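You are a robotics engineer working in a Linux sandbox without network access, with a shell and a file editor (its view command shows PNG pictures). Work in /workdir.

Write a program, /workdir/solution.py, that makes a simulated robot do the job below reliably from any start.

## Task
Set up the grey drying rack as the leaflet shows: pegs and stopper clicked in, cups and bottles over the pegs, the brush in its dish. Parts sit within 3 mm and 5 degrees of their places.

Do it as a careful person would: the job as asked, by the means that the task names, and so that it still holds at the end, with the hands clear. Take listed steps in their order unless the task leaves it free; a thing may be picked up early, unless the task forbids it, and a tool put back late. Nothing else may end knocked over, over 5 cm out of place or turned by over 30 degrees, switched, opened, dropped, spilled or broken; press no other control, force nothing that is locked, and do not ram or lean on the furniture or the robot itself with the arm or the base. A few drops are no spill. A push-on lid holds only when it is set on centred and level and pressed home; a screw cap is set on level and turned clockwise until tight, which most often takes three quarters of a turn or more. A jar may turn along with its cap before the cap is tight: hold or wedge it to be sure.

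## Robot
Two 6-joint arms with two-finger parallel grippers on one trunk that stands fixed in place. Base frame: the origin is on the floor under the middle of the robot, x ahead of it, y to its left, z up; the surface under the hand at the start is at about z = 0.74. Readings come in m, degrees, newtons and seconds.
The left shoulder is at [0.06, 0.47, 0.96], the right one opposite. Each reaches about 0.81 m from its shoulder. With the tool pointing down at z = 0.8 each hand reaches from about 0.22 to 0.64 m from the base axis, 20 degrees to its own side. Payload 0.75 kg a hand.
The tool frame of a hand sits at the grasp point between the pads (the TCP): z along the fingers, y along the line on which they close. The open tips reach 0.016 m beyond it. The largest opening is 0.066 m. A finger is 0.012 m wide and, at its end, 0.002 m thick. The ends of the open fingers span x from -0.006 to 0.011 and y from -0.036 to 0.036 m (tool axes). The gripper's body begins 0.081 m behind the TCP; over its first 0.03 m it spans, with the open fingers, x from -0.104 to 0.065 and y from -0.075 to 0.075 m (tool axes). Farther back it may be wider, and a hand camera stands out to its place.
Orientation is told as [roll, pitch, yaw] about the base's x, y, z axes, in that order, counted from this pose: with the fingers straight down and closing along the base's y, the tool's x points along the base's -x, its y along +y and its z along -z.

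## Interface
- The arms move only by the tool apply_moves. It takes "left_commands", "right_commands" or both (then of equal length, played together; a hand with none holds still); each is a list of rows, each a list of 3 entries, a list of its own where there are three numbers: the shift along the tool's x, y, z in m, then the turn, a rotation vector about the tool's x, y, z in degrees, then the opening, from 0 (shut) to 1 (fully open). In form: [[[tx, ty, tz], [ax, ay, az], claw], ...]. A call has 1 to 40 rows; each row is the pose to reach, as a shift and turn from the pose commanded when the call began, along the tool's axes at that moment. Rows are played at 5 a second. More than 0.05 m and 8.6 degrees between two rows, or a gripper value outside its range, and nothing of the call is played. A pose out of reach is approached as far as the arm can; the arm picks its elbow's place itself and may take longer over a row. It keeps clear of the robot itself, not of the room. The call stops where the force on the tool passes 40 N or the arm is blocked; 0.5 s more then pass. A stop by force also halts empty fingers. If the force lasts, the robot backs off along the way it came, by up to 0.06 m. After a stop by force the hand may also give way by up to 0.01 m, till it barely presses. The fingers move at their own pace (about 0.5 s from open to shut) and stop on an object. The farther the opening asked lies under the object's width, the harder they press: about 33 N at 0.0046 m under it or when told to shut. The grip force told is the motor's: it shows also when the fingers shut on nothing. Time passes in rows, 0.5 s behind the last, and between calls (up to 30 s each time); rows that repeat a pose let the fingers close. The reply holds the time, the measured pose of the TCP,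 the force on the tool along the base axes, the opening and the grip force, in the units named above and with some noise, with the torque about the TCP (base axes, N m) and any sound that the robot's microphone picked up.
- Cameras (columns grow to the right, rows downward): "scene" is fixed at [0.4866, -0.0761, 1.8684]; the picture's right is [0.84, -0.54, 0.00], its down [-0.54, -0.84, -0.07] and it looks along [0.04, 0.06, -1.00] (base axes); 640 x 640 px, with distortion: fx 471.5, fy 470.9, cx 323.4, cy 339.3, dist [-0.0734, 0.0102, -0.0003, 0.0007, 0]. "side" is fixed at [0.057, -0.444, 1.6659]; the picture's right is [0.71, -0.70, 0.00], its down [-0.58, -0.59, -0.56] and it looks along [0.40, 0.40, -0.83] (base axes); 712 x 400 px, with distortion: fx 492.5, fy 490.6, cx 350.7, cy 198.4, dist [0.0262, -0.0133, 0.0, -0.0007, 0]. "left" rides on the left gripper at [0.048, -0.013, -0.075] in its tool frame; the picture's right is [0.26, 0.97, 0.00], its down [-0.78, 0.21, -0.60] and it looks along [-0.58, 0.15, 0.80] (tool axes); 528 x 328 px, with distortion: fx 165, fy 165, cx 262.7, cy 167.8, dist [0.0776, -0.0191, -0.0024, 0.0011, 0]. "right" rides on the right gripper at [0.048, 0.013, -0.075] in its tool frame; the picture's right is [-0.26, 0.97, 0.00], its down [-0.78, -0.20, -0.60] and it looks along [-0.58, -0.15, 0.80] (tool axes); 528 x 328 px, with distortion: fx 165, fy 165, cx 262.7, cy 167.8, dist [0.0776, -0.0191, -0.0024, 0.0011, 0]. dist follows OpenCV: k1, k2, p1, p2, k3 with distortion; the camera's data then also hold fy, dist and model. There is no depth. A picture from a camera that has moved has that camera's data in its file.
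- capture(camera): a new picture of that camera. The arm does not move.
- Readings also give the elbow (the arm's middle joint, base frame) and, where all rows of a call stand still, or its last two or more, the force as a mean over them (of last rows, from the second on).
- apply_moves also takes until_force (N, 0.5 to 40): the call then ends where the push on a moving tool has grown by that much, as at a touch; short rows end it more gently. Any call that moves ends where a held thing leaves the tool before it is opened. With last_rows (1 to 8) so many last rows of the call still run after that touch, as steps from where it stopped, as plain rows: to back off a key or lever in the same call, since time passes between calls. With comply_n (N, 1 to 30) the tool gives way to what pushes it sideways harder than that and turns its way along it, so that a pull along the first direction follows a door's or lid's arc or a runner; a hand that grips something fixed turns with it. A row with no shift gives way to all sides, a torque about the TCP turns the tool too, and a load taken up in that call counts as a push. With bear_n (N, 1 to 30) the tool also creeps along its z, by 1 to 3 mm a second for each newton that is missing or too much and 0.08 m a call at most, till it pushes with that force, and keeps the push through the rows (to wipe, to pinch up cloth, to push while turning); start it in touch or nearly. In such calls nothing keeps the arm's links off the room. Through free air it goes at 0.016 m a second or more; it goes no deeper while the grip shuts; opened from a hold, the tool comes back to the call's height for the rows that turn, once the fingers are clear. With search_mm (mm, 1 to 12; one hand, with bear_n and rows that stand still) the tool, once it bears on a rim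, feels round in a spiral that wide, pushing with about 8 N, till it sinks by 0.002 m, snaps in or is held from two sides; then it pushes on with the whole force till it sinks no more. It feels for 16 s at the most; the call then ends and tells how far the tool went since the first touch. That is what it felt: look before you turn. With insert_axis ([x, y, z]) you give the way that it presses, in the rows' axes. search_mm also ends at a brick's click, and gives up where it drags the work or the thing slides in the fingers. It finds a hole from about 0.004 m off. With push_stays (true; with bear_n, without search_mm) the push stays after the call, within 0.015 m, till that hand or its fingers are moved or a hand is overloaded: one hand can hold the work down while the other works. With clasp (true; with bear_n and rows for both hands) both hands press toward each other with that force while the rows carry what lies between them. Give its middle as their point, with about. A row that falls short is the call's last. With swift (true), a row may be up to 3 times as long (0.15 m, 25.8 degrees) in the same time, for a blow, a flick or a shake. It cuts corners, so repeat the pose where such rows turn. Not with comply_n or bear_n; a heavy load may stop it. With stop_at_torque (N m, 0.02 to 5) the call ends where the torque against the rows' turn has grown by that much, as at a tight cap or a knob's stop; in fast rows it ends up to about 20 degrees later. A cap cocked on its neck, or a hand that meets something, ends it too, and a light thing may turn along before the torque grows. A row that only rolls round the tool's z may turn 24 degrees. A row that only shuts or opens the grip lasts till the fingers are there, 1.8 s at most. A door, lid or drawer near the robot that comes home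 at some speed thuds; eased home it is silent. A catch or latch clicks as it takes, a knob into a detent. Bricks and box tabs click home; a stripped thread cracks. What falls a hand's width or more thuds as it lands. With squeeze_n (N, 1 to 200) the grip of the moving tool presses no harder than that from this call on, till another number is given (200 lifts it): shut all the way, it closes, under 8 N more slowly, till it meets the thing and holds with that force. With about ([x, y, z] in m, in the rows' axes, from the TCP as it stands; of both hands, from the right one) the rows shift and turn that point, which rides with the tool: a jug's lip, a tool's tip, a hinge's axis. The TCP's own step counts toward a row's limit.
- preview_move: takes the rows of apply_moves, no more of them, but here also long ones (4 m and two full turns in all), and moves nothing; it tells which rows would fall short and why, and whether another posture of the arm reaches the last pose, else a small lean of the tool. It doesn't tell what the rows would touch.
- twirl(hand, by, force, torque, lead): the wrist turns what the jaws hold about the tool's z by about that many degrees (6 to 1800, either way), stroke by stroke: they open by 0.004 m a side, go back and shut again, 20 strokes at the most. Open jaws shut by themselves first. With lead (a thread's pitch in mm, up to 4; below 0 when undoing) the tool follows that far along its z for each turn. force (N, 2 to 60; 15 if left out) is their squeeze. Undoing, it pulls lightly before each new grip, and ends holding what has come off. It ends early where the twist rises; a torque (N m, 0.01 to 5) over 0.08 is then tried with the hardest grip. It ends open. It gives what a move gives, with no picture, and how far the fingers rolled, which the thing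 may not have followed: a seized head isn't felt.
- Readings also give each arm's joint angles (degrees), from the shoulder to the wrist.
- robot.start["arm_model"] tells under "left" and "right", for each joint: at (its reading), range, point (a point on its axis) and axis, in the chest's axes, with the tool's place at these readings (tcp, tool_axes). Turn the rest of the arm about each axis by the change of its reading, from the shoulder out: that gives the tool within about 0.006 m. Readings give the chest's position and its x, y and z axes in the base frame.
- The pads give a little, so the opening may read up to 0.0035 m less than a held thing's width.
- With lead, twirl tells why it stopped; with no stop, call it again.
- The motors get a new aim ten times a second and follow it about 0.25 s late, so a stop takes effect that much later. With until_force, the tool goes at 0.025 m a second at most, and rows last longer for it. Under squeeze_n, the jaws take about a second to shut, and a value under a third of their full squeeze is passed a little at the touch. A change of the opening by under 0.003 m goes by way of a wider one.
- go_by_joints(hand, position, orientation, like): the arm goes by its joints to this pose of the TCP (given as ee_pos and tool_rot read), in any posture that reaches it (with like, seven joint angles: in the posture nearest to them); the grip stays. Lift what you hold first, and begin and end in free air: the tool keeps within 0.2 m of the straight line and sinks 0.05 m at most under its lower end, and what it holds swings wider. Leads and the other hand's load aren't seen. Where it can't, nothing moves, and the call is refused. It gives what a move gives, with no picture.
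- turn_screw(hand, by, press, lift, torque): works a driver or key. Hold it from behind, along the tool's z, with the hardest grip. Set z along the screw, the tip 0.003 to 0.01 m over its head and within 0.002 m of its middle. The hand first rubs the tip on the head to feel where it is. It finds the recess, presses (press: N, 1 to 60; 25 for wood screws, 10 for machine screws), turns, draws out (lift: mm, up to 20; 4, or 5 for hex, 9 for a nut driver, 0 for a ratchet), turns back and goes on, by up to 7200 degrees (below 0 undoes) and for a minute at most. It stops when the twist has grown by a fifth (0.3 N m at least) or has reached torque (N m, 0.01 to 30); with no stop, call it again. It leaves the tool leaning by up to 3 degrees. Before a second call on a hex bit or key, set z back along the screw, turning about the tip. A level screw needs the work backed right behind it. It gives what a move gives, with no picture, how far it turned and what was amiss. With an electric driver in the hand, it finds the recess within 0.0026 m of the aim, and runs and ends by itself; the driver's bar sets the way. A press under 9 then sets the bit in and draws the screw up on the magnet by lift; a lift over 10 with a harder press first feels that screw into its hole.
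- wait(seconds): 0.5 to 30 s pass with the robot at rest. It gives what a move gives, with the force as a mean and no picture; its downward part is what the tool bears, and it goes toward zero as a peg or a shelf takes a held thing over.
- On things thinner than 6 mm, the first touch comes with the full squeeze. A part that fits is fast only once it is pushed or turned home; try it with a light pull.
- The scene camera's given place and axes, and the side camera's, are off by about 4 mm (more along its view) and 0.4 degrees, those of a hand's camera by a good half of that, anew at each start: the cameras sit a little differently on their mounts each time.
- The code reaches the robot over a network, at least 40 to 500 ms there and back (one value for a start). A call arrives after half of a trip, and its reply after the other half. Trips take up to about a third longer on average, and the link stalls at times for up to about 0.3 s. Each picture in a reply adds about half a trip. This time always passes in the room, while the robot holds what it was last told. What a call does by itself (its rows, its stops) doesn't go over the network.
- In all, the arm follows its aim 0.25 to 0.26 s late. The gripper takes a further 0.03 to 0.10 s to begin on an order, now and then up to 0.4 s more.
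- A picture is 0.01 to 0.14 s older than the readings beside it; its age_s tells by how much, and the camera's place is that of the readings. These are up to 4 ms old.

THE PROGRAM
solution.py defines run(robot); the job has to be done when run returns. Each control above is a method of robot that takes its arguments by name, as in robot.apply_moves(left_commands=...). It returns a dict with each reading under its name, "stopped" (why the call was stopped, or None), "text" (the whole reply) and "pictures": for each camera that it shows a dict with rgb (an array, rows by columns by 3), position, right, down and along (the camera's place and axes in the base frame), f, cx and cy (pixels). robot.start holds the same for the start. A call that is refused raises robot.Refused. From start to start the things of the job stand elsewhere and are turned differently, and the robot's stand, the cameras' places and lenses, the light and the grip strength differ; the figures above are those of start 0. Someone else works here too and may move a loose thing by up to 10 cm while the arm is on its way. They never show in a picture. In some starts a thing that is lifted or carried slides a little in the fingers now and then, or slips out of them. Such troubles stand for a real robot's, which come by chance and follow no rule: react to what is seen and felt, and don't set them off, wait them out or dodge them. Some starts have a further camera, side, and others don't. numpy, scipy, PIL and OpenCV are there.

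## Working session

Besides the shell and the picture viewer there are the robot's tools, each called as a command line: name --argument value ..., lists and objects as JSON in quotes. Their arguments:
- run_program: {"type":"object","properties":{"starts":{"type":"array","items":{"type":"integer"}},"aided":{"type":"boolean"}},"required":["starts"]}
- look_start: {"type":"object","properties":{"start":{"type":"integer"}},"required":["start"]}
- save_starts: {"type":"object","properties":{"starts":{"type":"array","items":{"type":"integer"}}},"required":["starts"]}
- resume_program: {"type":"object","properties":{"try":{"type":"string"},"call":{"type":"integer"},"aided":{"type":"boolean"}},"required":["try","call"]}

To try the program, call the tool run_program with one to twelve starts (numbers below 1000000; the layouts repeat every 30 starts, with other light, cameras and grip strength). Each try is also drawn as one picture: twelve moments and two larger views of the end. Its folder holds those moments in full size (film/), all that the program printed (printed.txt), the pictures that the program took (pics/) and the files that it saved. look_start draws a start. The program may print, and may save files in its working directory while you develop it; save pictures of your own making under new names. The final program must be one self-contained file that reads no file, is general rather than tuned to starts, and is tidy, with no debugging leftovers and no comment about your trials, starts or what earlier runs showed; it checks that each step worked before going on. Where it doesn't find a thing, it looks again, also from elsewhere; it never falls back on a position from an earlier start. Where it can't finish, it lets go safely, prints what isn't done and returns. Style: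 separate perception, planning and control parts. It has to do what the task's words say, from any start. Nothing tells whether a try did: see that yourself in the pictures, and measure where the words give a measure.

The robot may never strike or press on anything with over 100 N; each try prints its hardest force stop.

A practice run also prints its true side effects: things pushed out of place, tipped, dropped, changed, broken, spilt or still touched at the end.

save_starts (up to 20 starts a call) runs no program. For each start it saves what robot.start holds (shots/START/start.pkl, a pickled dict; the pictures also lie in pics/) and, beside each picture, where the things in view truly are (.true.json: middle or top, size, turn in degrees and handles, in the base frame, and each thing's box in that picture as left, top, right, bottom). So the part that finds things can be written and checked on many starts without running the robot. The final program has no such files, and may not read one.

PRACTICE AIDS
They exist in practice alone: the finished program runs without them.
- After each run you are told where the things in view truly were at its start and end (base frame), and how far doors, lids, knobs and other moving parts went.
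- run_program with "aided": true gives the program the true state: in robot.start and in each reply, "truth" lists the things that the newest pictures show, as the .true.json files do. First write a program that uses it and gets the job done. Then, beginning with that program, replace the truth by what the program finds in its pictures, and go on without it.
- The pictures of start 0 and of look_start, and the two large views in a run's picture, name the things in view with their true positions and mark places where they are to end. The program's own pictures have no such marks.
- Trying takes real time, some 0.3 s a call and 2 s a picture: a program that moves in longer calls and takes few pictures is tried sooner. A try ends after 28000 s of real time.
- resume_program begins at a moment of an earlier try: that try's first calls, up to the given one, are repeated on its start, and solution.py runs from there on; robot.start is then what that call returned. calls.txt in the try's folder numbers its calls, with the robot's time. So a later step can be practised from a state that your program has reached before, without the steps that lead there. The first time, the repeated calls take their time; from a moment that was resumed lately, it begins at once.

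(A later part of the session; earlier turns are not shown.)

View /workdir/tmp/m0.jpg

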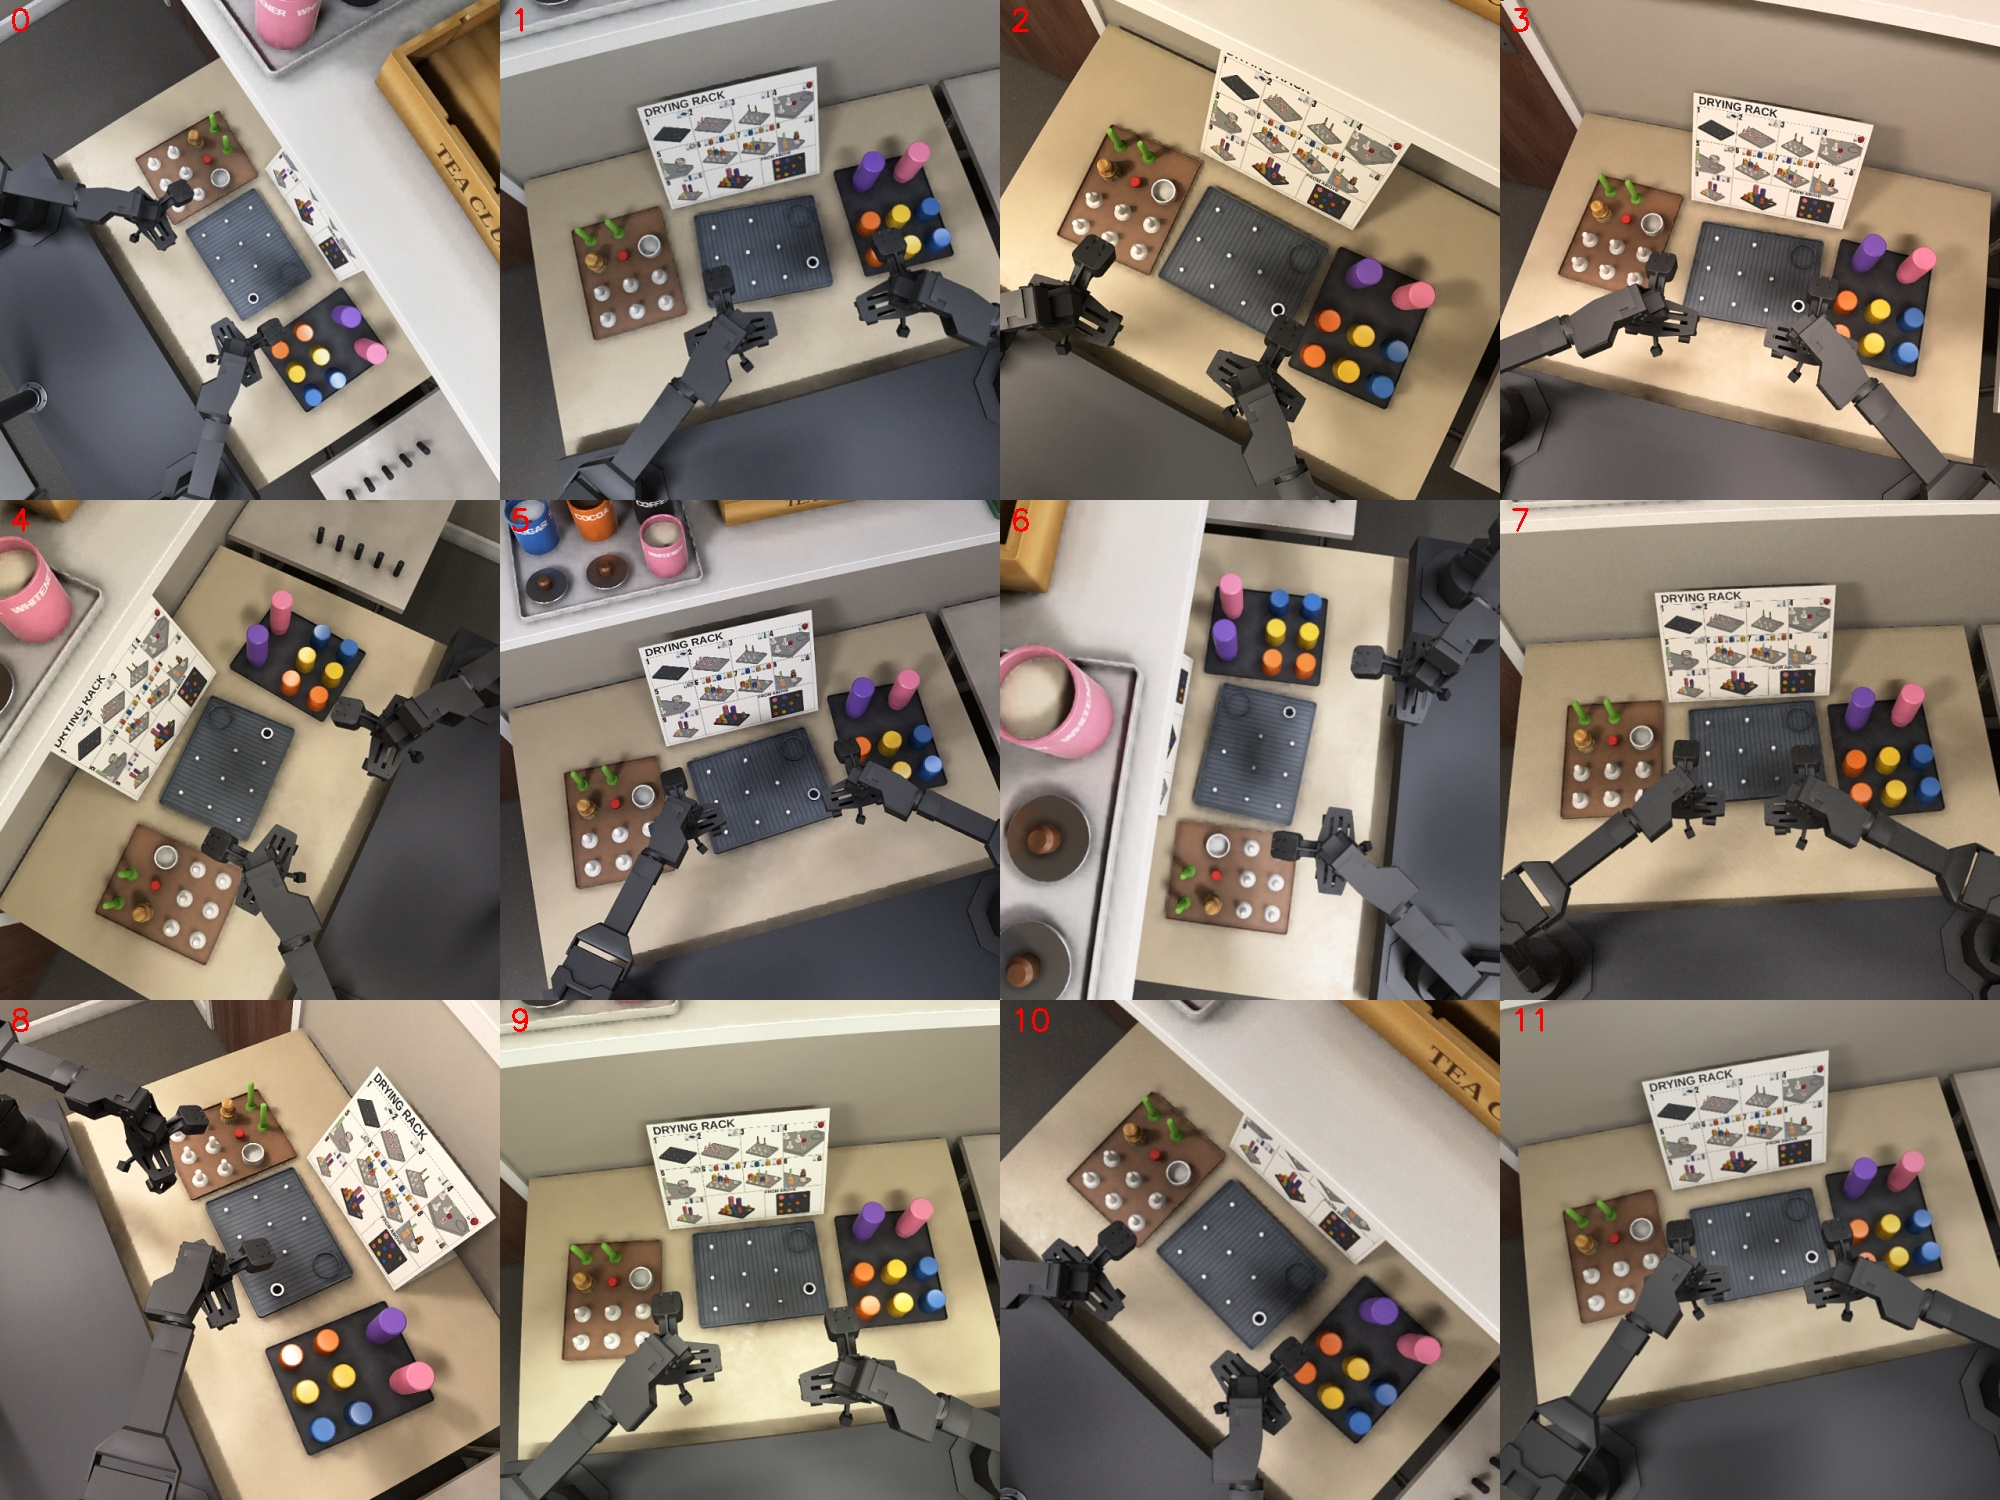

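View /workdir/tmp/m12.jpg

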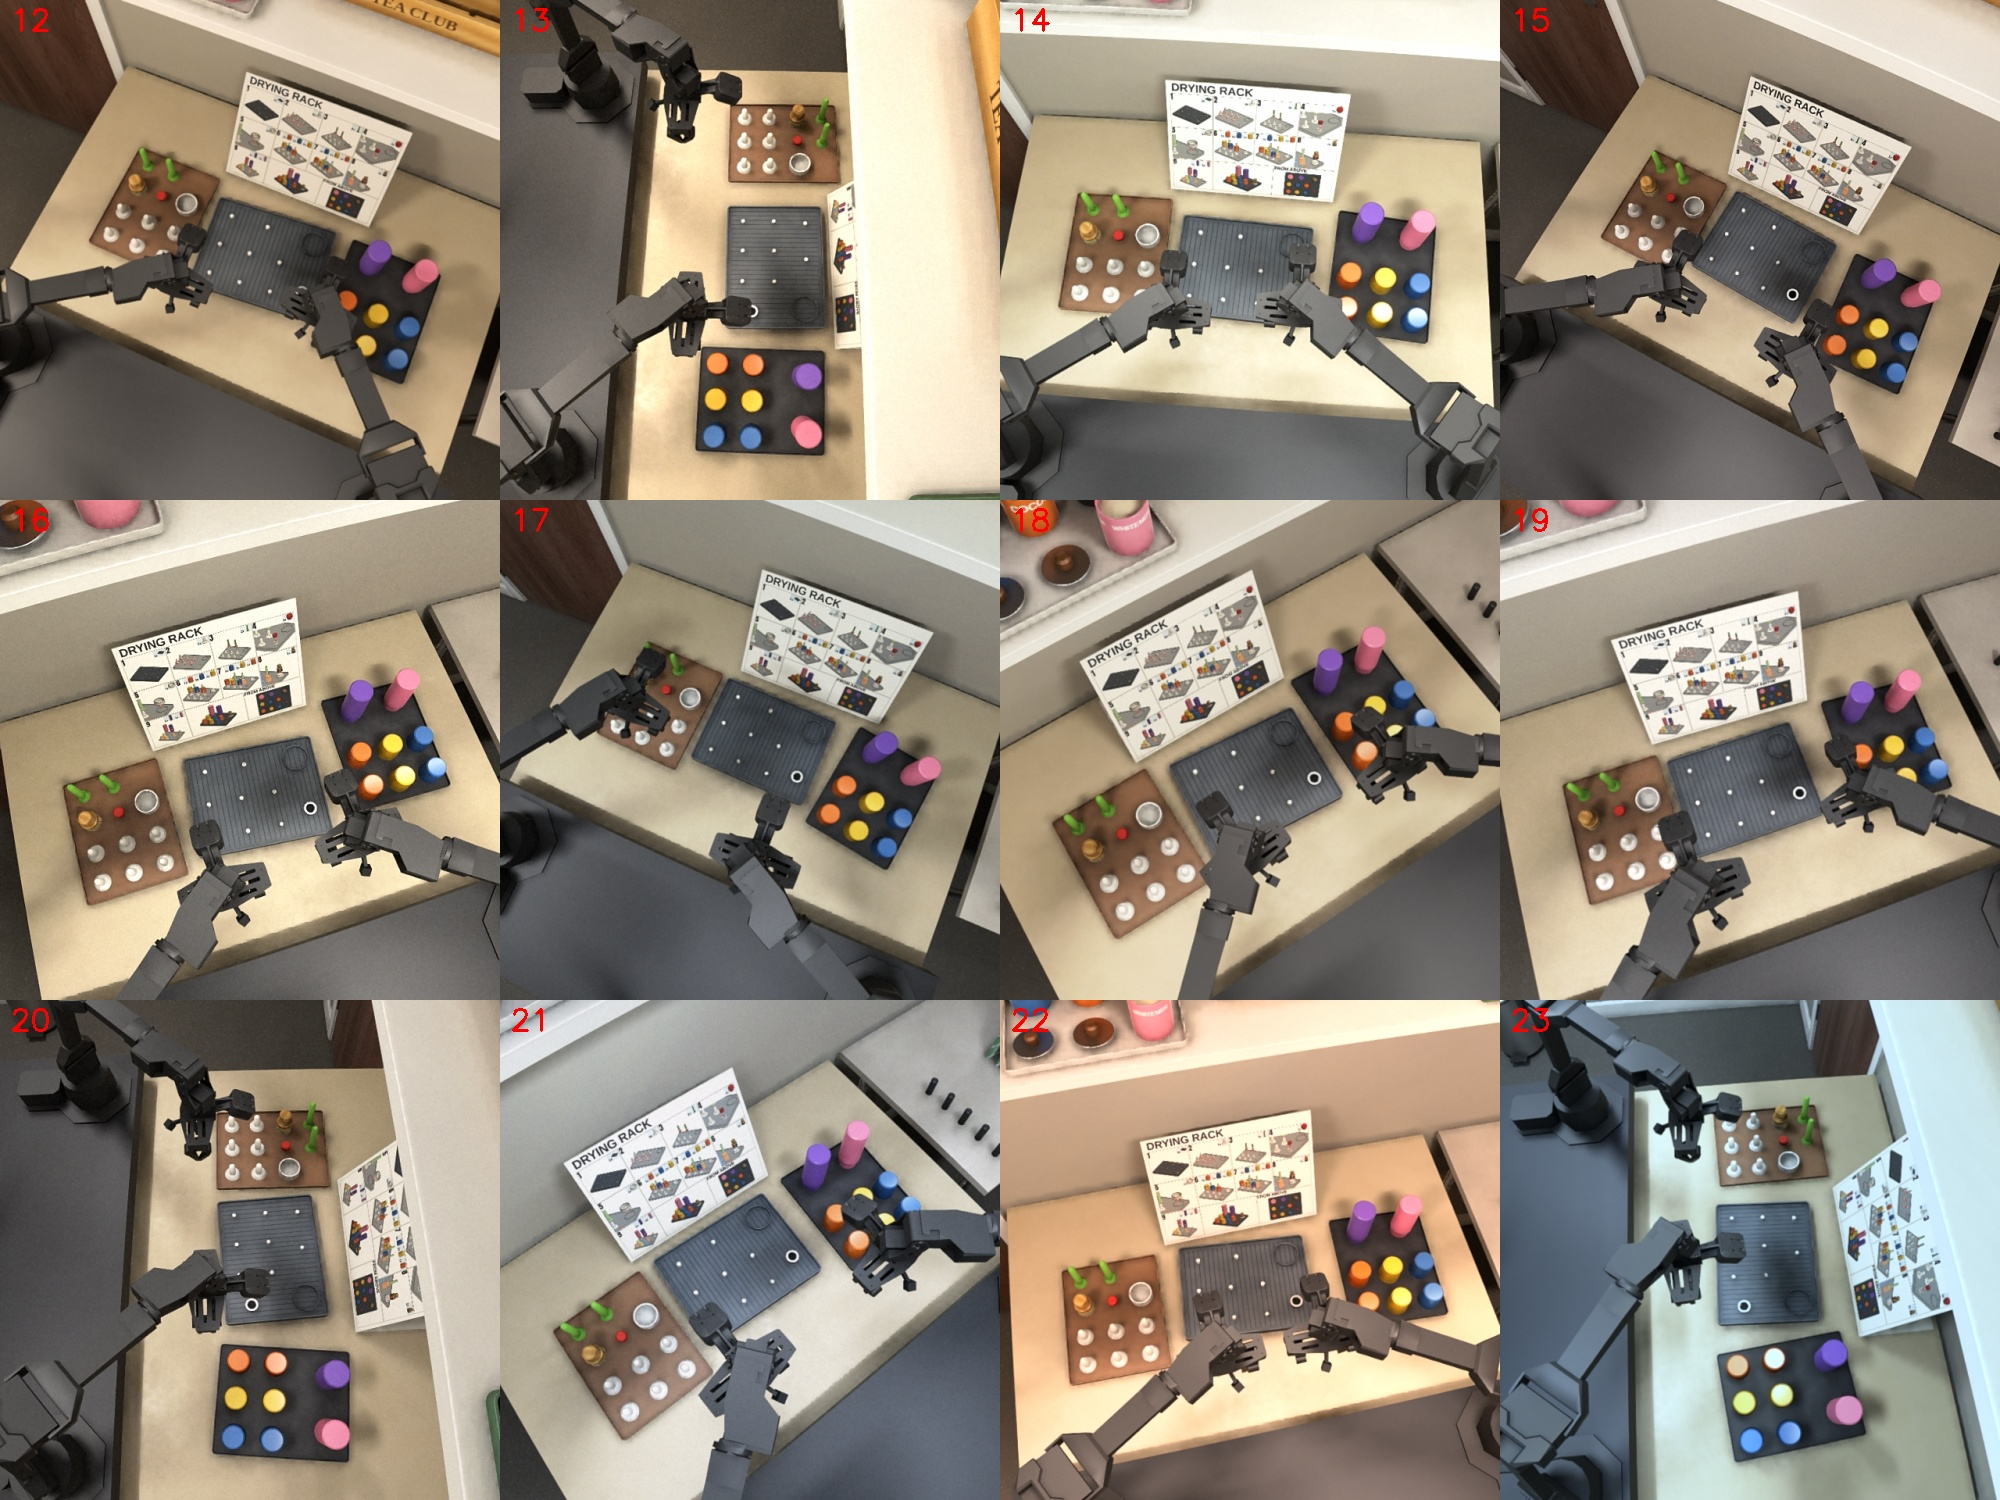

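```bash
cd /workdir; cat > tmp/tr.py <<'E'
import json,glob,pickle,numpy as np
for s in range(30):
    th={}
    for f in glob.glob(f'shots/{s}/pics/*.true.json'):
        for t in json.load(open(f))['things']:
            th[(t['name'],tuple(t['centre']))]=t
    d=pickle.load(open(f'shots/{s}/start.pkl','rb'))
    g=lambda n:[(t['centre'],t['yaw']) for t in th.values() if n in t['name']]
    print(s,len(th),'rack',g('rack'),'dish',g('dish'),'purple',g('purple'),'cam',d['pictures']['scene']['position'].round(2),d['pictures']['scene']['f'])
    if s in(1,2):
        for t in th.values(): print('   ',t['name'],t['centre'],t['size'],t['foot_top_z'])
E
python3 tmp/tr.py
```

```text
0 16 rack [([0.534, 0.021, 0.753], -90.0)] dish [([0.588, 0.264, 0.756], -92.0)] purple [([0.669, -0.283, 0.814], -88.0)] cam [ 0.49 -0.08  1.87] 471.5
1 16 rack [([0.555, 0.017, 0.753], -94.0)] dish [([0.64, 0.301, 0.756], -88.0)] purple [([0.669, -0.297, 0.814], -91.0)] cam [0.27 0.11 1.87] 559.9
    grey drying rack [0.555, 0.017, 0.753] [0.33, 0.254, 0.026] [0.74, 0.766]
    yellow espresso cup [0.46, -0.353, 0.772] [0.056, 0.056, 0.057] [0.744, 0.801]
    blue espresso cup [0.458, -0.436, 0.772] [0.056, 0.056, 0.057] [0.744, 0.801]
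    orange espresso cup [0.462, -0.27, 0.772] [0.056, 0.056, 0.057] [0.744, 0.801]
    orange espresso cup [0.548, -0.272, 0.772] [0.056, 0.056, 0.057] [0.744, 0.801]
    yellow espresso cup [0.546, -0.355, 0.772] [0.056, 0.056, 0.057] [0.744, 0.801]
    blue espresso cup [0.544, -0.438, 0.772] [0.056, 0.056, 0.057] [0.744, 0.801]
    pink drinking bottle [0.667, -0.417, 0.814] [0.057, 0.057, 0.141] [0.744, 0.885]
    purple drinking bottle [0.669, -0.297, 0.814] [0.057, 0.057, 0.141] [0.744, 0.885]
    white brush dish [0.64, 0.301, 0.756] [0.058, 0.058, 0.024] [0.744, 0.768]
    round pot brush [0.63, 0.446, 0.777] [0.046, 0.046, 0.066] [0.744, 0.81]
    short white peg [0.48, 0.449, 0.766] [0.042, 0.042, 0.044] [0.744, 0.788]
    short white peg [0.482, 0.371, 0.766] [0.042, 0.042, 0.044] [0.744, 0.788]
    short white peg [0.485, 0.293, 0.766] [0.042, 0.042, 0.044] [0.744, 0.788]
    short white peg [0.552, 0.452, 0.766] [0.042, 0.042, 0.044] [0.744, 0.788]
    short white peg [0.554, 0.374, 0.766] [0.042, 0.042, 0.044] [0.744, 0.788]
2 16 rack [([0.531, 0.006, 0.753], -91.0)] dish [([0.594, 0.256, 0.756], -86.0)] purple [([0.624, -0.244, 0.814], -87.0)] cam [ 0.41 -0.08  1.85] 597.3
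    grey drying rack [0.531, 0.006, 0.753] [0.33, 0.254, 0.026] [0.74, 0.766]
    yellow espresso cup [0.42, -0.316, 0.772] [0.056, 0.056, 0.057] [0.744, 0.801]
    blue espresso cup [0.425, -0.399, 0.772] [0.056, 0.056, 0.057] [0.744, 0.801]
    orange espresso cup [0.415, -0.234, 0.772] [0.056, 0.056, 0.057] [0.744, 0.801]
    orange espresso cup [0.501, -0.229, 0.772] [0.056, 0.056, 0.057] [0.744, 0.801]
    yellow espresso cup [0.506, -0.311, 0.772] [0.056, 0.056, 0.057] [0.744, 0.801]
    blue espresso cup [0.51, -0.394, 0.772] [0.056, 0.056, 0.057] [0.744, 0.801]
    pink drinking bottle [0.631, -0.364, 0.814] [0.057, 0.057, 0.141] [0.744, 0.885]
    purple drinking bottle [0.624, -0.244, 0.814] [0.057, 0.057, 0.141] [0.744, 0.885]
    white brush dish [0.594, 0.256, 0.756] [0.058, 0.058, 0.024] [0.744, 0.768]
    round pot brush [0.578, 0.401, 0.777] [0.046, 0.046, 0.066] [0.744, 0.81]
    short white peg [0.428, 0.397, 0.766] [0.042, 0.042, 0.044] [0.744, 0.788]
    short white peg [0.433, 0.32, 0.766] [0.042, 0.042, 0.044] [0.744, 0.788]
    short white peg [0.439, 0.242, 0.766] [0.042, 0.042, 0.044] [0.744, 0.788]
    short white peg [0.499, 0.403, 0.766] [0.042, 0.042, 0.044] [0.744, 0.788]
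    short white peg [0.505, 0.325, 0.766] [0.042, 0.042, 0.044] [0.744, 0.788]
3 16 rack [([0.533, 0.004, 0.753], -88.0)] dish [([0.612, 0.301, 0.756], -93.0)] purple [([0.631, -0.261, 0.814], -92.0)] cam [ 0.21 -0.06  1.84] 563.6
4 16 rack [([0.568, 0.017, 0.753], -86.0)] dish [([0.594, 0.3, 0.756], -86.0)] purple [([0.644, -0.298, 0.814], -95.0)] cam [0.39 0.22 1.86] 552.4
5 16 rack [([0.531, 0.005, 0.753], -87.0)] dish [([0.584, 0.301, 0.756], -93.0)] purple [([0.683, -0.3, 0.814], -93.0)] cam [0.11 0.14 2.21] 759.5
6 16 rack [([0.525, 0.012, 0.753], -95.0)] dish [([0.59, 0.257, 0.756], -90.0)] purple [([0.637, -0.252, 0.814], -90.0)] cam [0.52 0.17 1.83] 539.3
7 16 rack [([0.573, 0.0, 0.753], -88.0)] dish [([0.62, 0.286, 0.756], -90.0)] purple [([0.642, -0.258, 0.814], -88.0)] cam [-0.01  0.03  2.14] 766.1
8 16 rack [([0.54, 0.015, 0.753], -91.0)] dish [([0.59, 0.257, 0.756], -90.0)] purple [([0.641, -0.297, 0.814], -94.0)] cam [ 0.3  -0.35  1.79] 584.0
9 16 rack [([0.574, -0.005, 0.753], -90.0)] dish [([0.59, 0.298, 0.756], -93.0)] purple [([0.656, -0.291, 0.814], -91.0)] cam [0.25 0.04 1.86] 572.4
10 16 rack [([0.533, 0.0, 0.753], -93.0)] dish [([0.59, 0.257, 0.756], -90.0)] purple [([0.658, -0.297, 0.814], -90.0)] cam [ 0.49 -0.09  1.87] 601.9
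11 16 rack [([0.522, 0.008, 0.753], -90.0)] dish [([0.616, 0.3, 0.756], -86.0)] purple [([0.625, -0.264, 0.814], -91.0)] cam [0.24 0.09 1.85] 563.9
12 16 rack [([0.537, 0.009, 0.753], -85.0)] dish [([0.59, 0.257, 0.756], -90.0)] purple [([0.628, -0.254, 0.814], -90.0)] cam [ 0.14 -0.13  2.15] 710.3
13 16 rack [([0.558, 0.001, 0.753], -89.0)] dish [([0.627, 0.294, 0.756], -89.0)] purple [([0.628, -0.281, 0.814], -91.0)] cam [ 0.5  -0.28  1.84] 548.8
14 16 rack [([0.52, 0.014, 0.753], -92.0)] dish [([0.59, 0.257, 0.756], -90.0)] purple [([0.636, -0.28, 0.814], -95.0)] cam [ 0.08 -0.03  2.15] 762.0
15 16 rack [([0.557, 0.016, 0.753], -93.0)] dish [([0.59, 0.257, 0.756], -90.0)] purple [([0.627, -0.277, 0.814], -88.0)] cam [ 0.29 -0.08  1.84] 517.2
16 16 rack [([0.533, 0.009, 0.753], -96.0)] dish [([0.595, 0.273, 0.756], -89.0)] purple [([0.673, -0.294, 0.814], -92.0)] cam [0.28 0.1  1.86] 586.2
17 16 rack [([0.561, 0.01, 0.753], -90.0)] dish [([0.588, 0.246, 0.756], -91.0)] purple [([0.644, -0.276, 0.814], -98.0)] cam [ 0.3  -0.07  1.83] 519.3
18 16 rack [([0.532, 0.008, 0.753], -95.0)] dish [([0.59, 0.257, 0.756], -90.0)] purple [([0.649, -0.269, 0.814], -92.0)] cam [0.15 0.27 2.14] 807.0
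19 16 rack [([0.545, 0.024, 0.753], -90.0)] dish [([0.59, 0.257, 0.756], -90.0)] purple [([0.642, -0.3, 0.814], -93.0)] cam [0.28 0.09 1.84] 584.3
20 16 rack [([0.529, 0.006, 0.753], -86.0)] dish [([0.59, 0.257, 0.756], -90.0)] purple [([0.648, -0.299, 0.814], -95.0)] cam [ 0.47 -0.36  1.8 ] 556.2
21 16 rack [([0.568, 0.01, 0.753], -93.0)] dish [([0.597, 0.255, 0.756], -90.0)] purple [([0.636, -0.286, 0.814], -93.0)] cam [0.26 0.21 1.81] 588.5
22 16 rack [([0.557, 0.013, 0.753], -95.0)] dish [([0.588, 0.28, 0.756], -91.0)] purple [([0.642, -0.308, 0.814], -93.0)] cam [0.   0.11 2.14] 743.0
23 16 rack [([0.513, 0.02, 0.753], -93.0)] dish [([0.61, 0.307, 0.756], -89.0)] purple [([0.629, -0.249, 0.814], -84.0)] cam [ 0.44 -0.36  1.81] 554.5
24 16 rack [([0.522, 0.021, 0.753], -92.0)] dish [([0.59, 0.257, 0.756], -90.0)] purple [([0.64, -0.302, 0.814], -95.0)] cam [ 0.51 -0.31  1.82] 539.4
25 16 rack [([0.568, 0.017, 0.753], -88.0)] dish [([0.59, 0.296, 0.756], -96.0)] purple [([0.64, -0.249, 0.814], -88.0)] cam [ 0.24 -0.13  1.82] 502.1
26 16 rack [([0.525, 0.024, 0.753], -90.0)] dish [([0.634, 0.298, 0.756], -88.0)] purple [([0.63, -0.284, 0.814], -94.0)] cam [0.08 0.01 2.18] 761.0
27 16 rack [([0.563, 0.016, 0.753], -92.0)] dish [([0.59, 0.257, 0.756], -90.0)] purple [([0.628, -0.27, 0.814], -87.0)] cam [ 0.45 -0.11  1.86] 607.8
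28 16 rack [([0.578, 0.005, 0.753], -90.0)] dish [([0.59, 0.257, 0.756], -90.0)] purple [([0.639, -0.25, 0.814], -91.0)] cam [0.24 0.22 1.79] 589.8
29 16 rack [([0.529, 0.01, 0.753], -85.0)] dish [([0.583, 0.274, 0.756], -93.0)] purple [([0.65, -0.272, 0.814], -92.0)] cam [0.25 0.13 1.83] 575.2
```

```bash
cd /workdir; mkdir -p dev; cat > dev/base.py <<'E'
import numpy as np, cv2, pickle, os, time
from scipy.spatial.transform import Rotation as Rot
R0=np.diag([-1.,1.,-1.])
def rpy2R(rpy): return Rot.from_euler('xyz',rpy,degrees=True).as_matrix()@R0
def R2rpy(R): return Rot.from_matrix(R@R0.T).as_euler('xyz',degrees=True)
class Dev:
    def __init__(s,robot):
        s.r=robot; s.last=robot.start
        s.p={h:np.array(robot.start[h+'_ee_pos'],float) for h in('left','right')}
        s.R={h:rpy2R(robot.start[h+'_tool_rot']) for h in('left','right')}
        s.g={'left':1.,'right':1.}
        s.log=[]
    def rows(s,h,p,R,g,step=0.04,ang=7,hold=0):
        dp=s.R[h].T@(np.array(p)-s.p[h]); rv=Rot.from_matrix(s.R[h].T@R).as_rotvec(degrees=True)
        n=int(max(1,np.ceil(np.linalg.norm(dp)/step),np.ceil(np.linalg.norm(rv)/ang)))
        rows=[[(dp*k/n).tolist(),(rv*k/n).tolist(),g] for k in range(1,n+1)]
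        return rows+[rows[-1]]*hold
    def move(s,h,p=None,rpy=None,g=None,step=0.04,ang=7,hold=0,R=None,quiet=False,**kw):
        p=s.p[h] if p is None else np.array(p,float)
        if R is None: R=s.R[h] if rpy is None else rpy2R(rpy)
        g=s.g[h] if g is None else g
        rep=s.r.apply_moves(**{h+'_commands':s.rows(h,p,R,g,step,ang,hold)},**kw)
        s.p[h],s.R[h],s.g[h]=p,R,g; s.last=rep
        if not quiet: s.show(h,rep)
        return rep
    def show(s,h,rep):
        print('%.1f'%rep['clock'],h,'cmd',s.p[h].round(4),R2rpy(s.R[h]).round(1),'got',rep[h+'_ee_pos'],rep[h+'_tool_rot'],'F',rep[h+'_wrist_force'],'gap',rep[h+'_finger_gap'],rep[h+'_grip_force'],'stop',rep['stopped'],list(rep.get('pictures',{})))
    def joints(s,h,p,rpy,**kw):
        rep=s.r.go_by_joints(hand=h,position=list(map(float,p)),orientation=list(map(float,rpy)),**kw)
        s.p[h],s.R[h]=np.array(p,float),rpy2R(rpy); s.last=rep; s.show(h,rep); return rep
    def cap(s,c,name=None):
        rep=s.r.capture(camera=c)
        s.log.append((name,c,rep['pictures'][c],{k:v for k,v in s.last.items() if k not in('pictures','arm_model')}))
        return rep['pictures'][c]
    def save(s):
        pickle.dump(s.log,open('log.pkl','wb'))
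E
cat > dev/e1.py <<'E'
def run(robot):
    print(os.getcwd(), os.listdir('.'), [a for a in dir(robot) if not a.startswith('_')])
    print(robot.start.get('truth'))
    d=Dev(robot)
    rep=robot.preview_move(left_commands=[[[0,0,0],[0,0,0],1],[[-0.6,0,0],[0,0,0],1]]); print(rep)
    rep=d.move('left',d.p['left']); print(rep['text']); print(rep.keys())
    rep=d.joints('right',[0.35,-0.35,1.05],[0,0,0]); print(rep['text'])
    rep=robot.capture(camera='left'); print(rep['text'],rep.keys())
    for y in (0.10,-0.02,-0.14):
      for x,z in ((0.66,0.98),(0.62,0.88)):
        d.move('left',[x,y,z],[0,-25,-15],hold=2); d.cap('left')
    d.move('left',[0.5,0.2,0.98],[0,0,0])
    d.cap('scene'); d.cap('side')
    d.save()
E
cat dev/base.py dev/e1.py > solution.py
python3 - <<'E'
import pickle,numpy as np,cv2
# leaflet corners by triangulation in start 0 is awkward; use start 7 scene+side
im=cv2.imread('/workdir/shots/7/pics/000_scene.png'); im2=cv2.imread('/workdir/shots/7/pics/000_side.png')
print(im2.shape)
cv2.imwrite('/workdir/tmp/a.png',cv2.resize(im[90:280,180:450],None,fx=5,fy=5,interpolation=cv2.INTER_CUBIC))
E
```

```text
(400, 712, 3)
```

View /workdir/tmp/a.png

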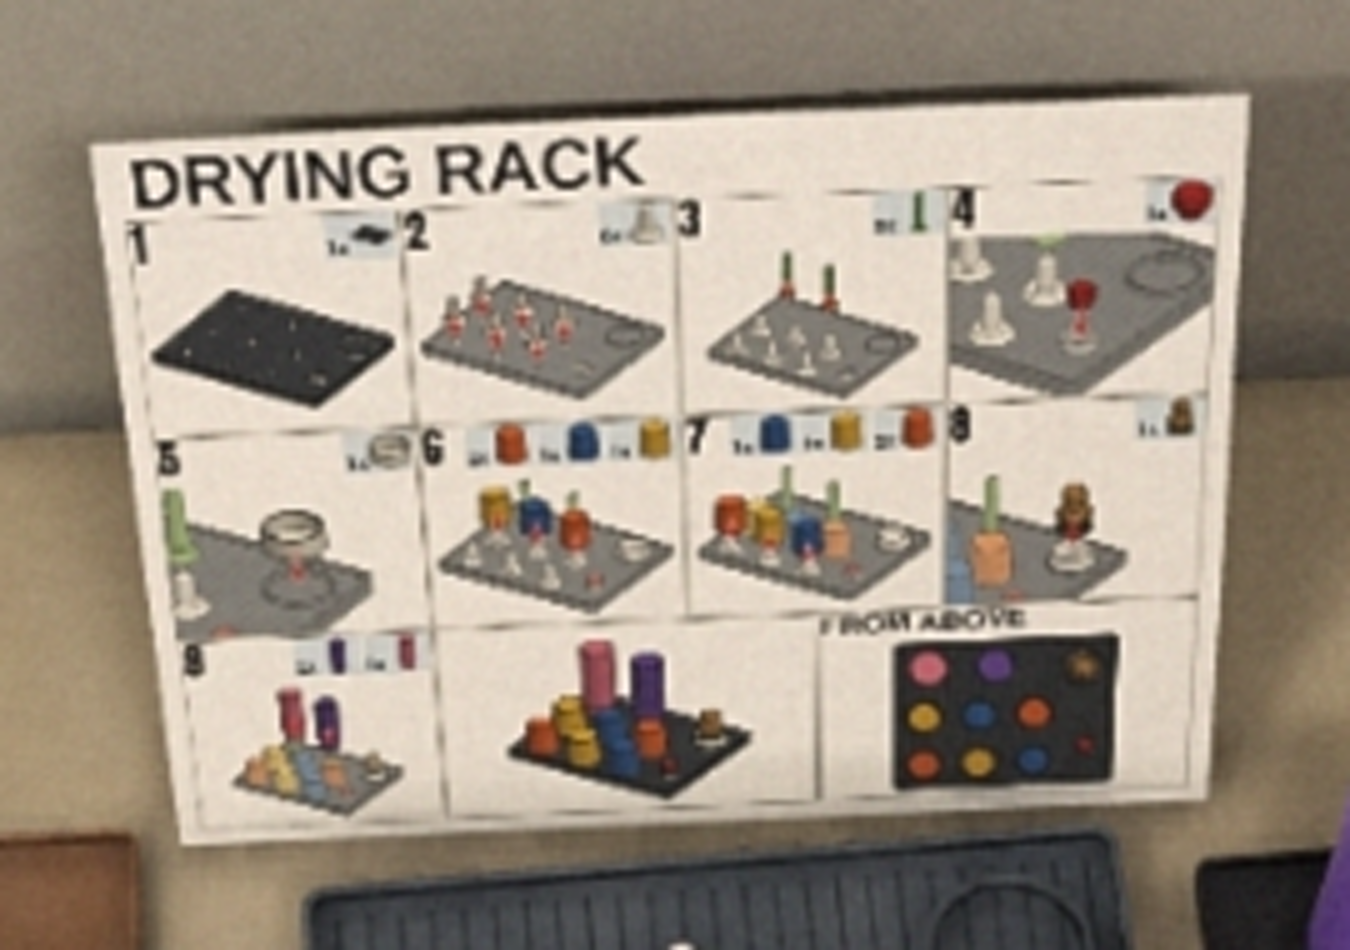

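```bash
cd /workdir; cat > dev/cam.py <<'E'
import numpy as np, cv2, pickle
def KD(p): return np.array([[p['f'],0,p['cx']],[0,p.get('fy',p['f']),p['cy']],[0,0,1.]]),np.array(p.get('dist',[0]*5),float)
def Rc(p): return np.array([p['right'],p['down'],p['along']],float).T
def proj(p,X):
    K,D=KD(p); Xc=(np.atleast_2d(X)-np.array(p['position']))@Rc(p)
    return cv2.projectPoints(Xc,np.zeros(3),np.zeros(3),K,D)[0].reshape(-1,2)
def ray(p,uv):
    K,D=KD(p); n=cv2.undistortPointsIter(np.array(uv,float).reshape(-1,1,2),K,D,None,None,(3,50,1e-9)).reshape(-1,2)
    d=np.c_[n,np.ones(len(n))]@Rc(p).T; return d/np.linalg.norm(d,axis=1)[:,None]
def hit(p,uv,z):
    d=ray(p,uv); o=np.array(p['position']); return o+d*((z-o[2])/d[:,2])[:,None]
def tri(obs):
    A=np.zeros((3,3));b=np.zeros(3)
    for p,uv in obs:
        d=ray(p,uv)[0];M=np.eye(3)-np.outer(d,d);A+=M;b+=M@np.array(p['position'])
    return np.linalg.solve(A,b)
def start(s): return pickle.load(open(f'/workdir/shots/{s}/start.pkl','rb'))
def warp(p,P):
    uv=proj(p,P.reshape(-1,3)).reshape(P.shape[:2]+(2,)).astype(np.float32)
    return cv2.remap(p['rgb'],uv[...,0],uv[...,1],cv2.INTER_CUBIC)
E
cat > tmp/a.py <<'E'
import sys; sys.path.insert(0,'dev')
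from cam import *
p=start(7)['pictures']['scene']
c=np.array([[92,145],[1248,97],[1207,797],[183,843]])/5+[180,90]
B=hit(p,c[2:],0.742); print(B, np.linalg.norm(B[0]-B[1]))
w=np.linalg.norm(B[0]-B[1])
for z in np.arange(0.9,1.06,0.02):
    T=hit(p,c[:2],z); print(z,T.round(3).tolist(),np.linalg.norm(T[0]-T[1]).round(3))
E
python3 tmp/a.py
```

```text
[[ 0.7287991  -0.20179735  0.742     ]
 [ 0.72774732  0.21833174  0.742     ]] 0.42013040998933493
0.9 [[0.957, 0.236, 0.9], [0.958, -0.222, 0.9]] 0.458
0.92 [[0.941, 0.232, 0.92], [0.942, -0.218, 0.92]] 0.45
0.9400000000000001 [[0.925, 0.229, 0.94], [0.926, -0.214, 0.94]] 0.443
0.9600000000000001 [[0.91, 0.226, 0.96], [0.911, -0.209, 0.96]] 0.435
0.9800000000000001 [[0.894, 0.223, 0.98], [0.895, -0.205, 0.98]] 0.428
1.0 [[0.879, 0.219, 1.0], [0.88, -0.201, 1.0]] 0.421
1.02 [[0.863, 0.216, 1.02], [0.864, -0.197, 1.02]] 0.413
1.04 [[0.847, 0.213, 1.04], [0.848, -0.193, 1.04]] 0.406
1.06 [[0.832, 0.21, 1.06], [0.833, -0.189, 1.06]] 0.398
```

```bash
cd /workdir; cat > tmp/a.py <<'E'
import sys; sys.path.insert(0,'dev')
from cam import *
u,v=np.meshgrid(np.linspace(0.25,-0.25,400),np.linspace(0.33,-0.03,288))
P=np.stack([0.728+v*0.5,0.008+u,0.742+v*0.866],-1)
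ims=[]
for s in range(30):
    ps=start(s)['pictures']
    c='scene' if ps['scene']['position'][0]<0.35 else 'side'
    im=warp(ps[c],P)[...,::-1].copy(); cv2.putText(im,str(s),(5,25),0,0.8,(0,0,255),2); ims.append(im)
cv2.imwrite('tmp/a.jpg',np.vstack([np.hstack(ims[i:i+5]) for i in range(0,30,5)]))
E
python3 tmp/a.py
```

```text
(no output)
```

View /workdir/tmp/a.jpg

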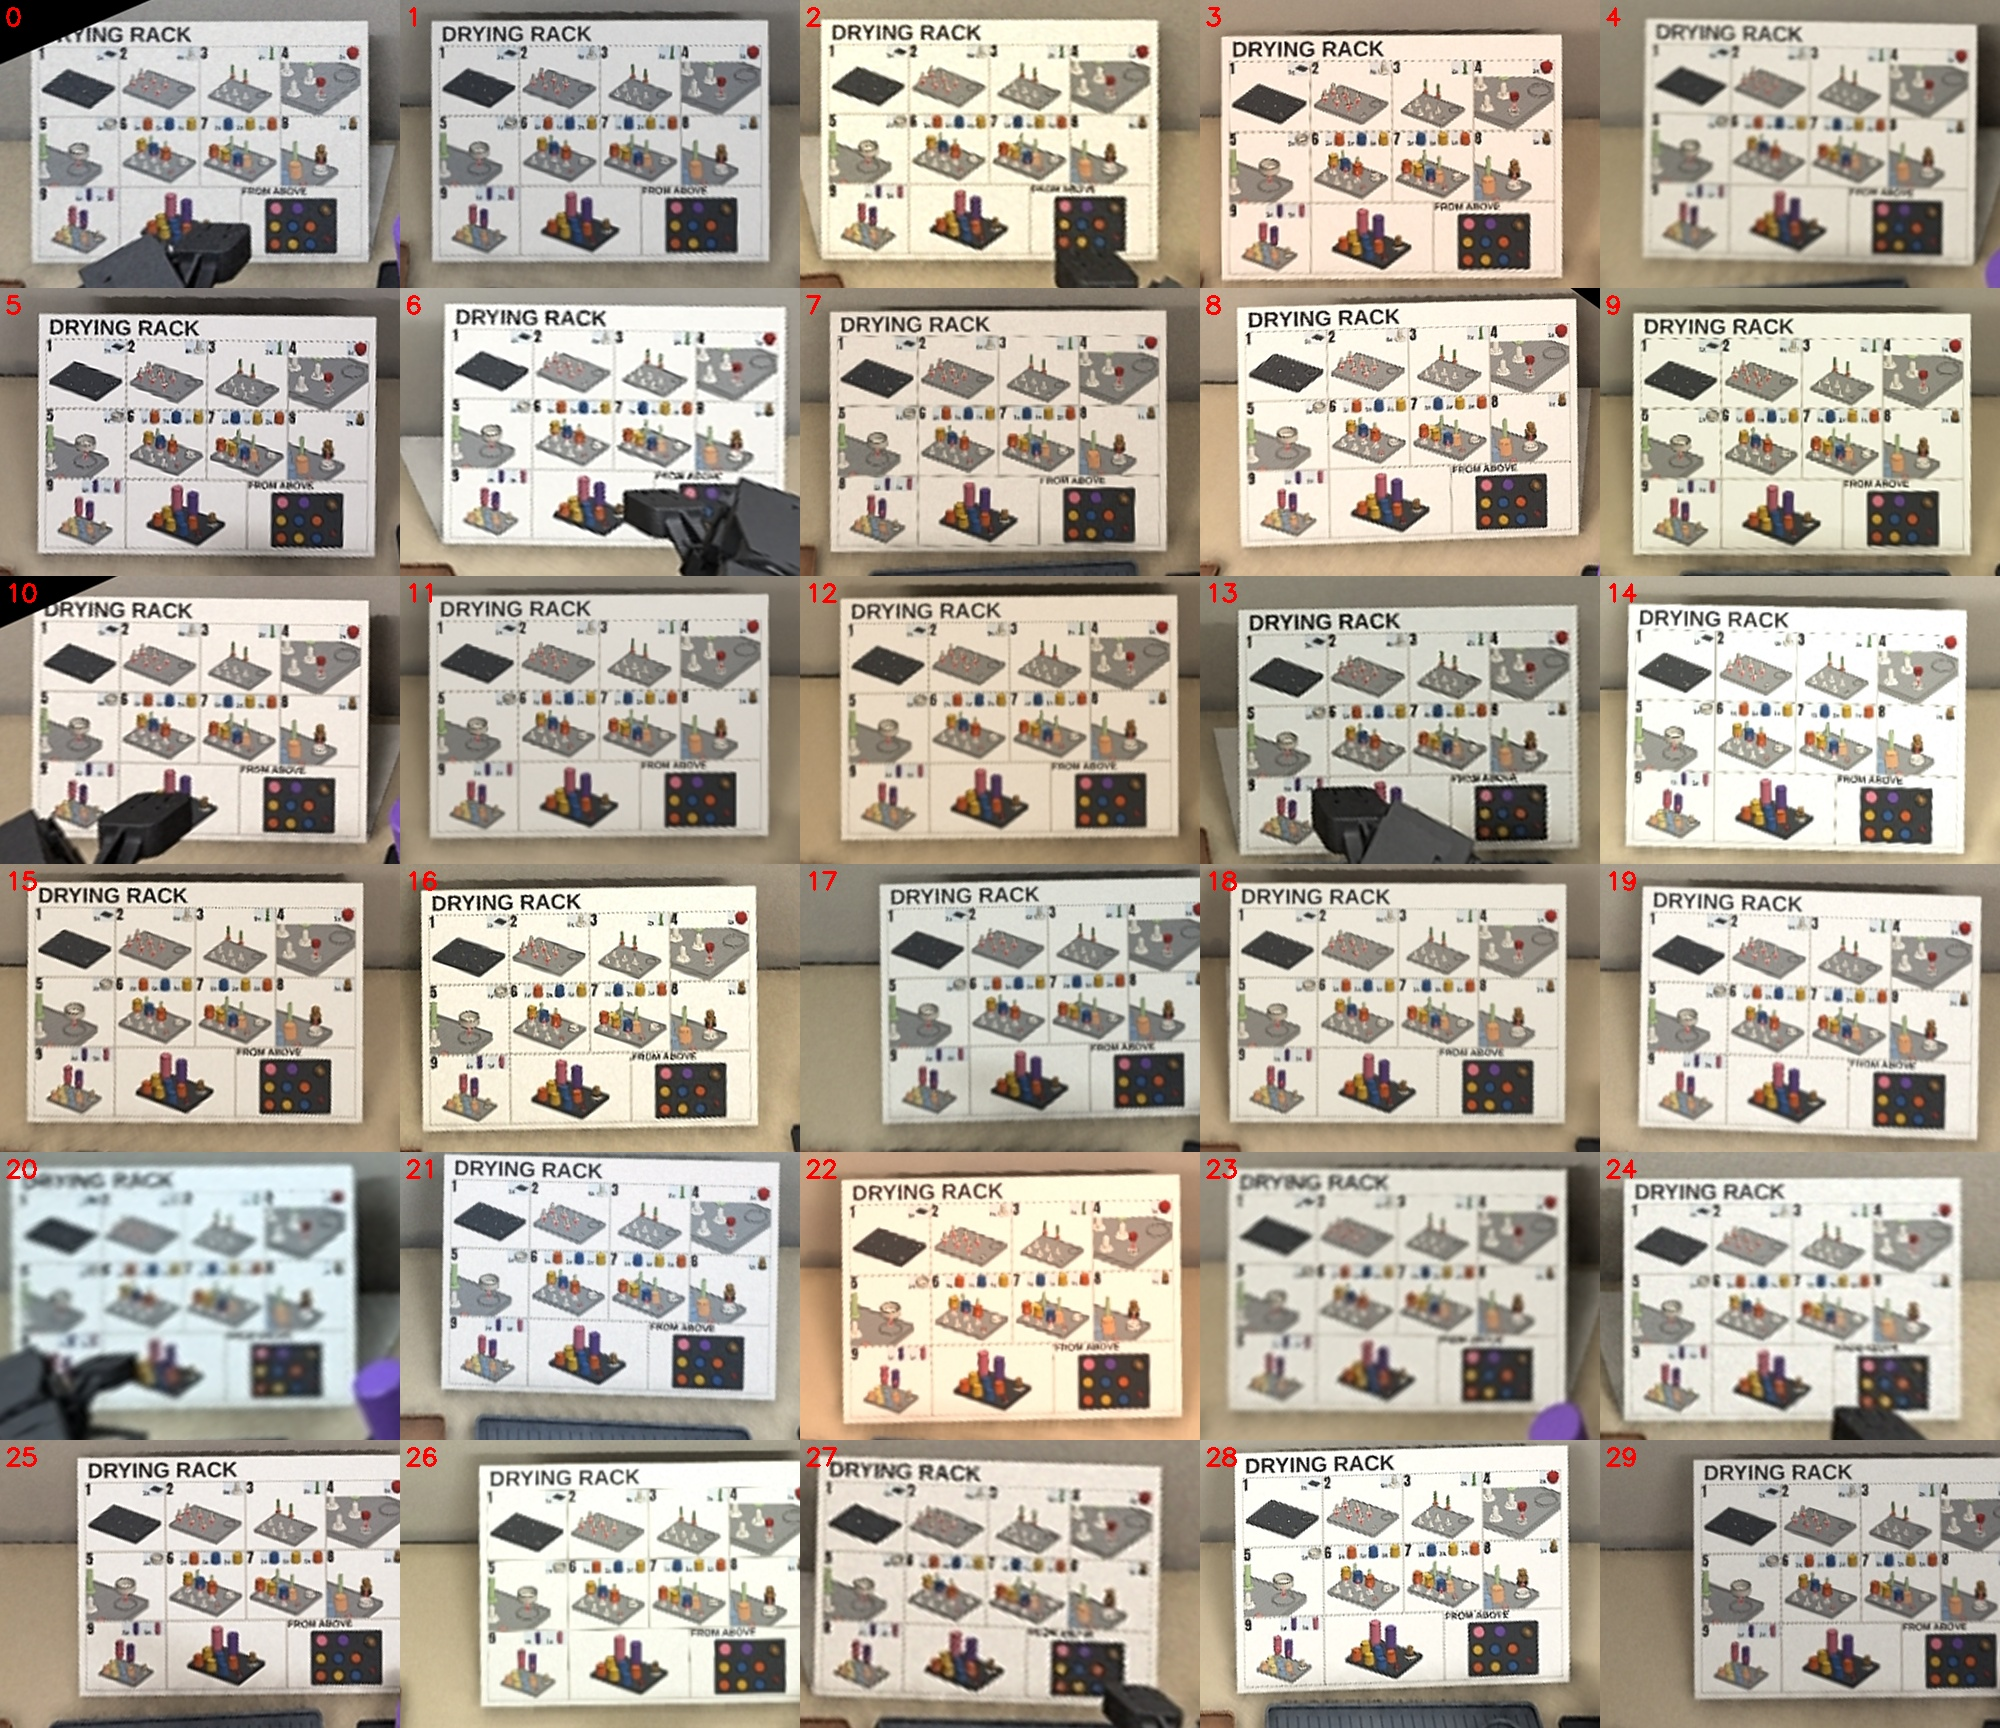

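```bash
cd /workdir; cat > dev/e1.py <<'E'
def run(robot):
    print(os.getcwd(), os.listdir('.'), [a for a in dir(robot) if not a.startswith('_')])
    print(robot.start.get('truth'))
    d=Dev(robot)
    rep=robot.preview_move(left_commands=[[[0,0,0],[0,0,0],1],[[-0.6,0,0],[0,0,0],1]]); print(rep)
    rep=d.move('left',d.p['left']); print(rep['text']); print(rep.keys())
    rep=d.joints('right',[0.33,-0.38,1.0],[0,0,0]); print(rep['text'])
    rep=d.joints('left',[0.40,0.2,1.0],[0,0,0]); print(rep['text'])
    rep=robot.capture(camera='left'); print(rep['text'],rep.keys())
    for y in (0.12,0.0,-0.08):
      for x,z in ((0.70,0.93),(0.68,0.85)):
        d.move('left',[x,y,z],[0,-25,-15],hold=2); d.cap('left')
    for p in ([0.55,0.05,0.90],[0.45,0.05,0.90],[0.45,0.08,0.83],[0.53,0.08,0.81],[0.45,-0.08,0.81],[0.58,-0.08,0.81],[0.45,0.1,0.9],[0.42,0.34,0.88],[0.43,0.34,0.83],[0.53,0.34,0.86],[0.55,0.26,0.82],[0.5,0.26,0.9]):
        d.move('left',p,[0,0,0],hold=2); d.cap('left')
    d.move('left',[0.33,0.38,1.0],[0,0,0])
    for p in ([0.42,-0.34,0.92],[0.40,-0.30,0.85],[0.57,-0.34,0.93]):
        d.move('right',p,[0,0,0],hold=2); d.cap('right')
    d.move('right',[0.33,-0.38,1.0],[0,0,0])
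    d.cap('scene'); d.cap('side')
    d.save()
E
cat dev/base.py dev/e1.py > solution.py
```

```text
(no output)
```

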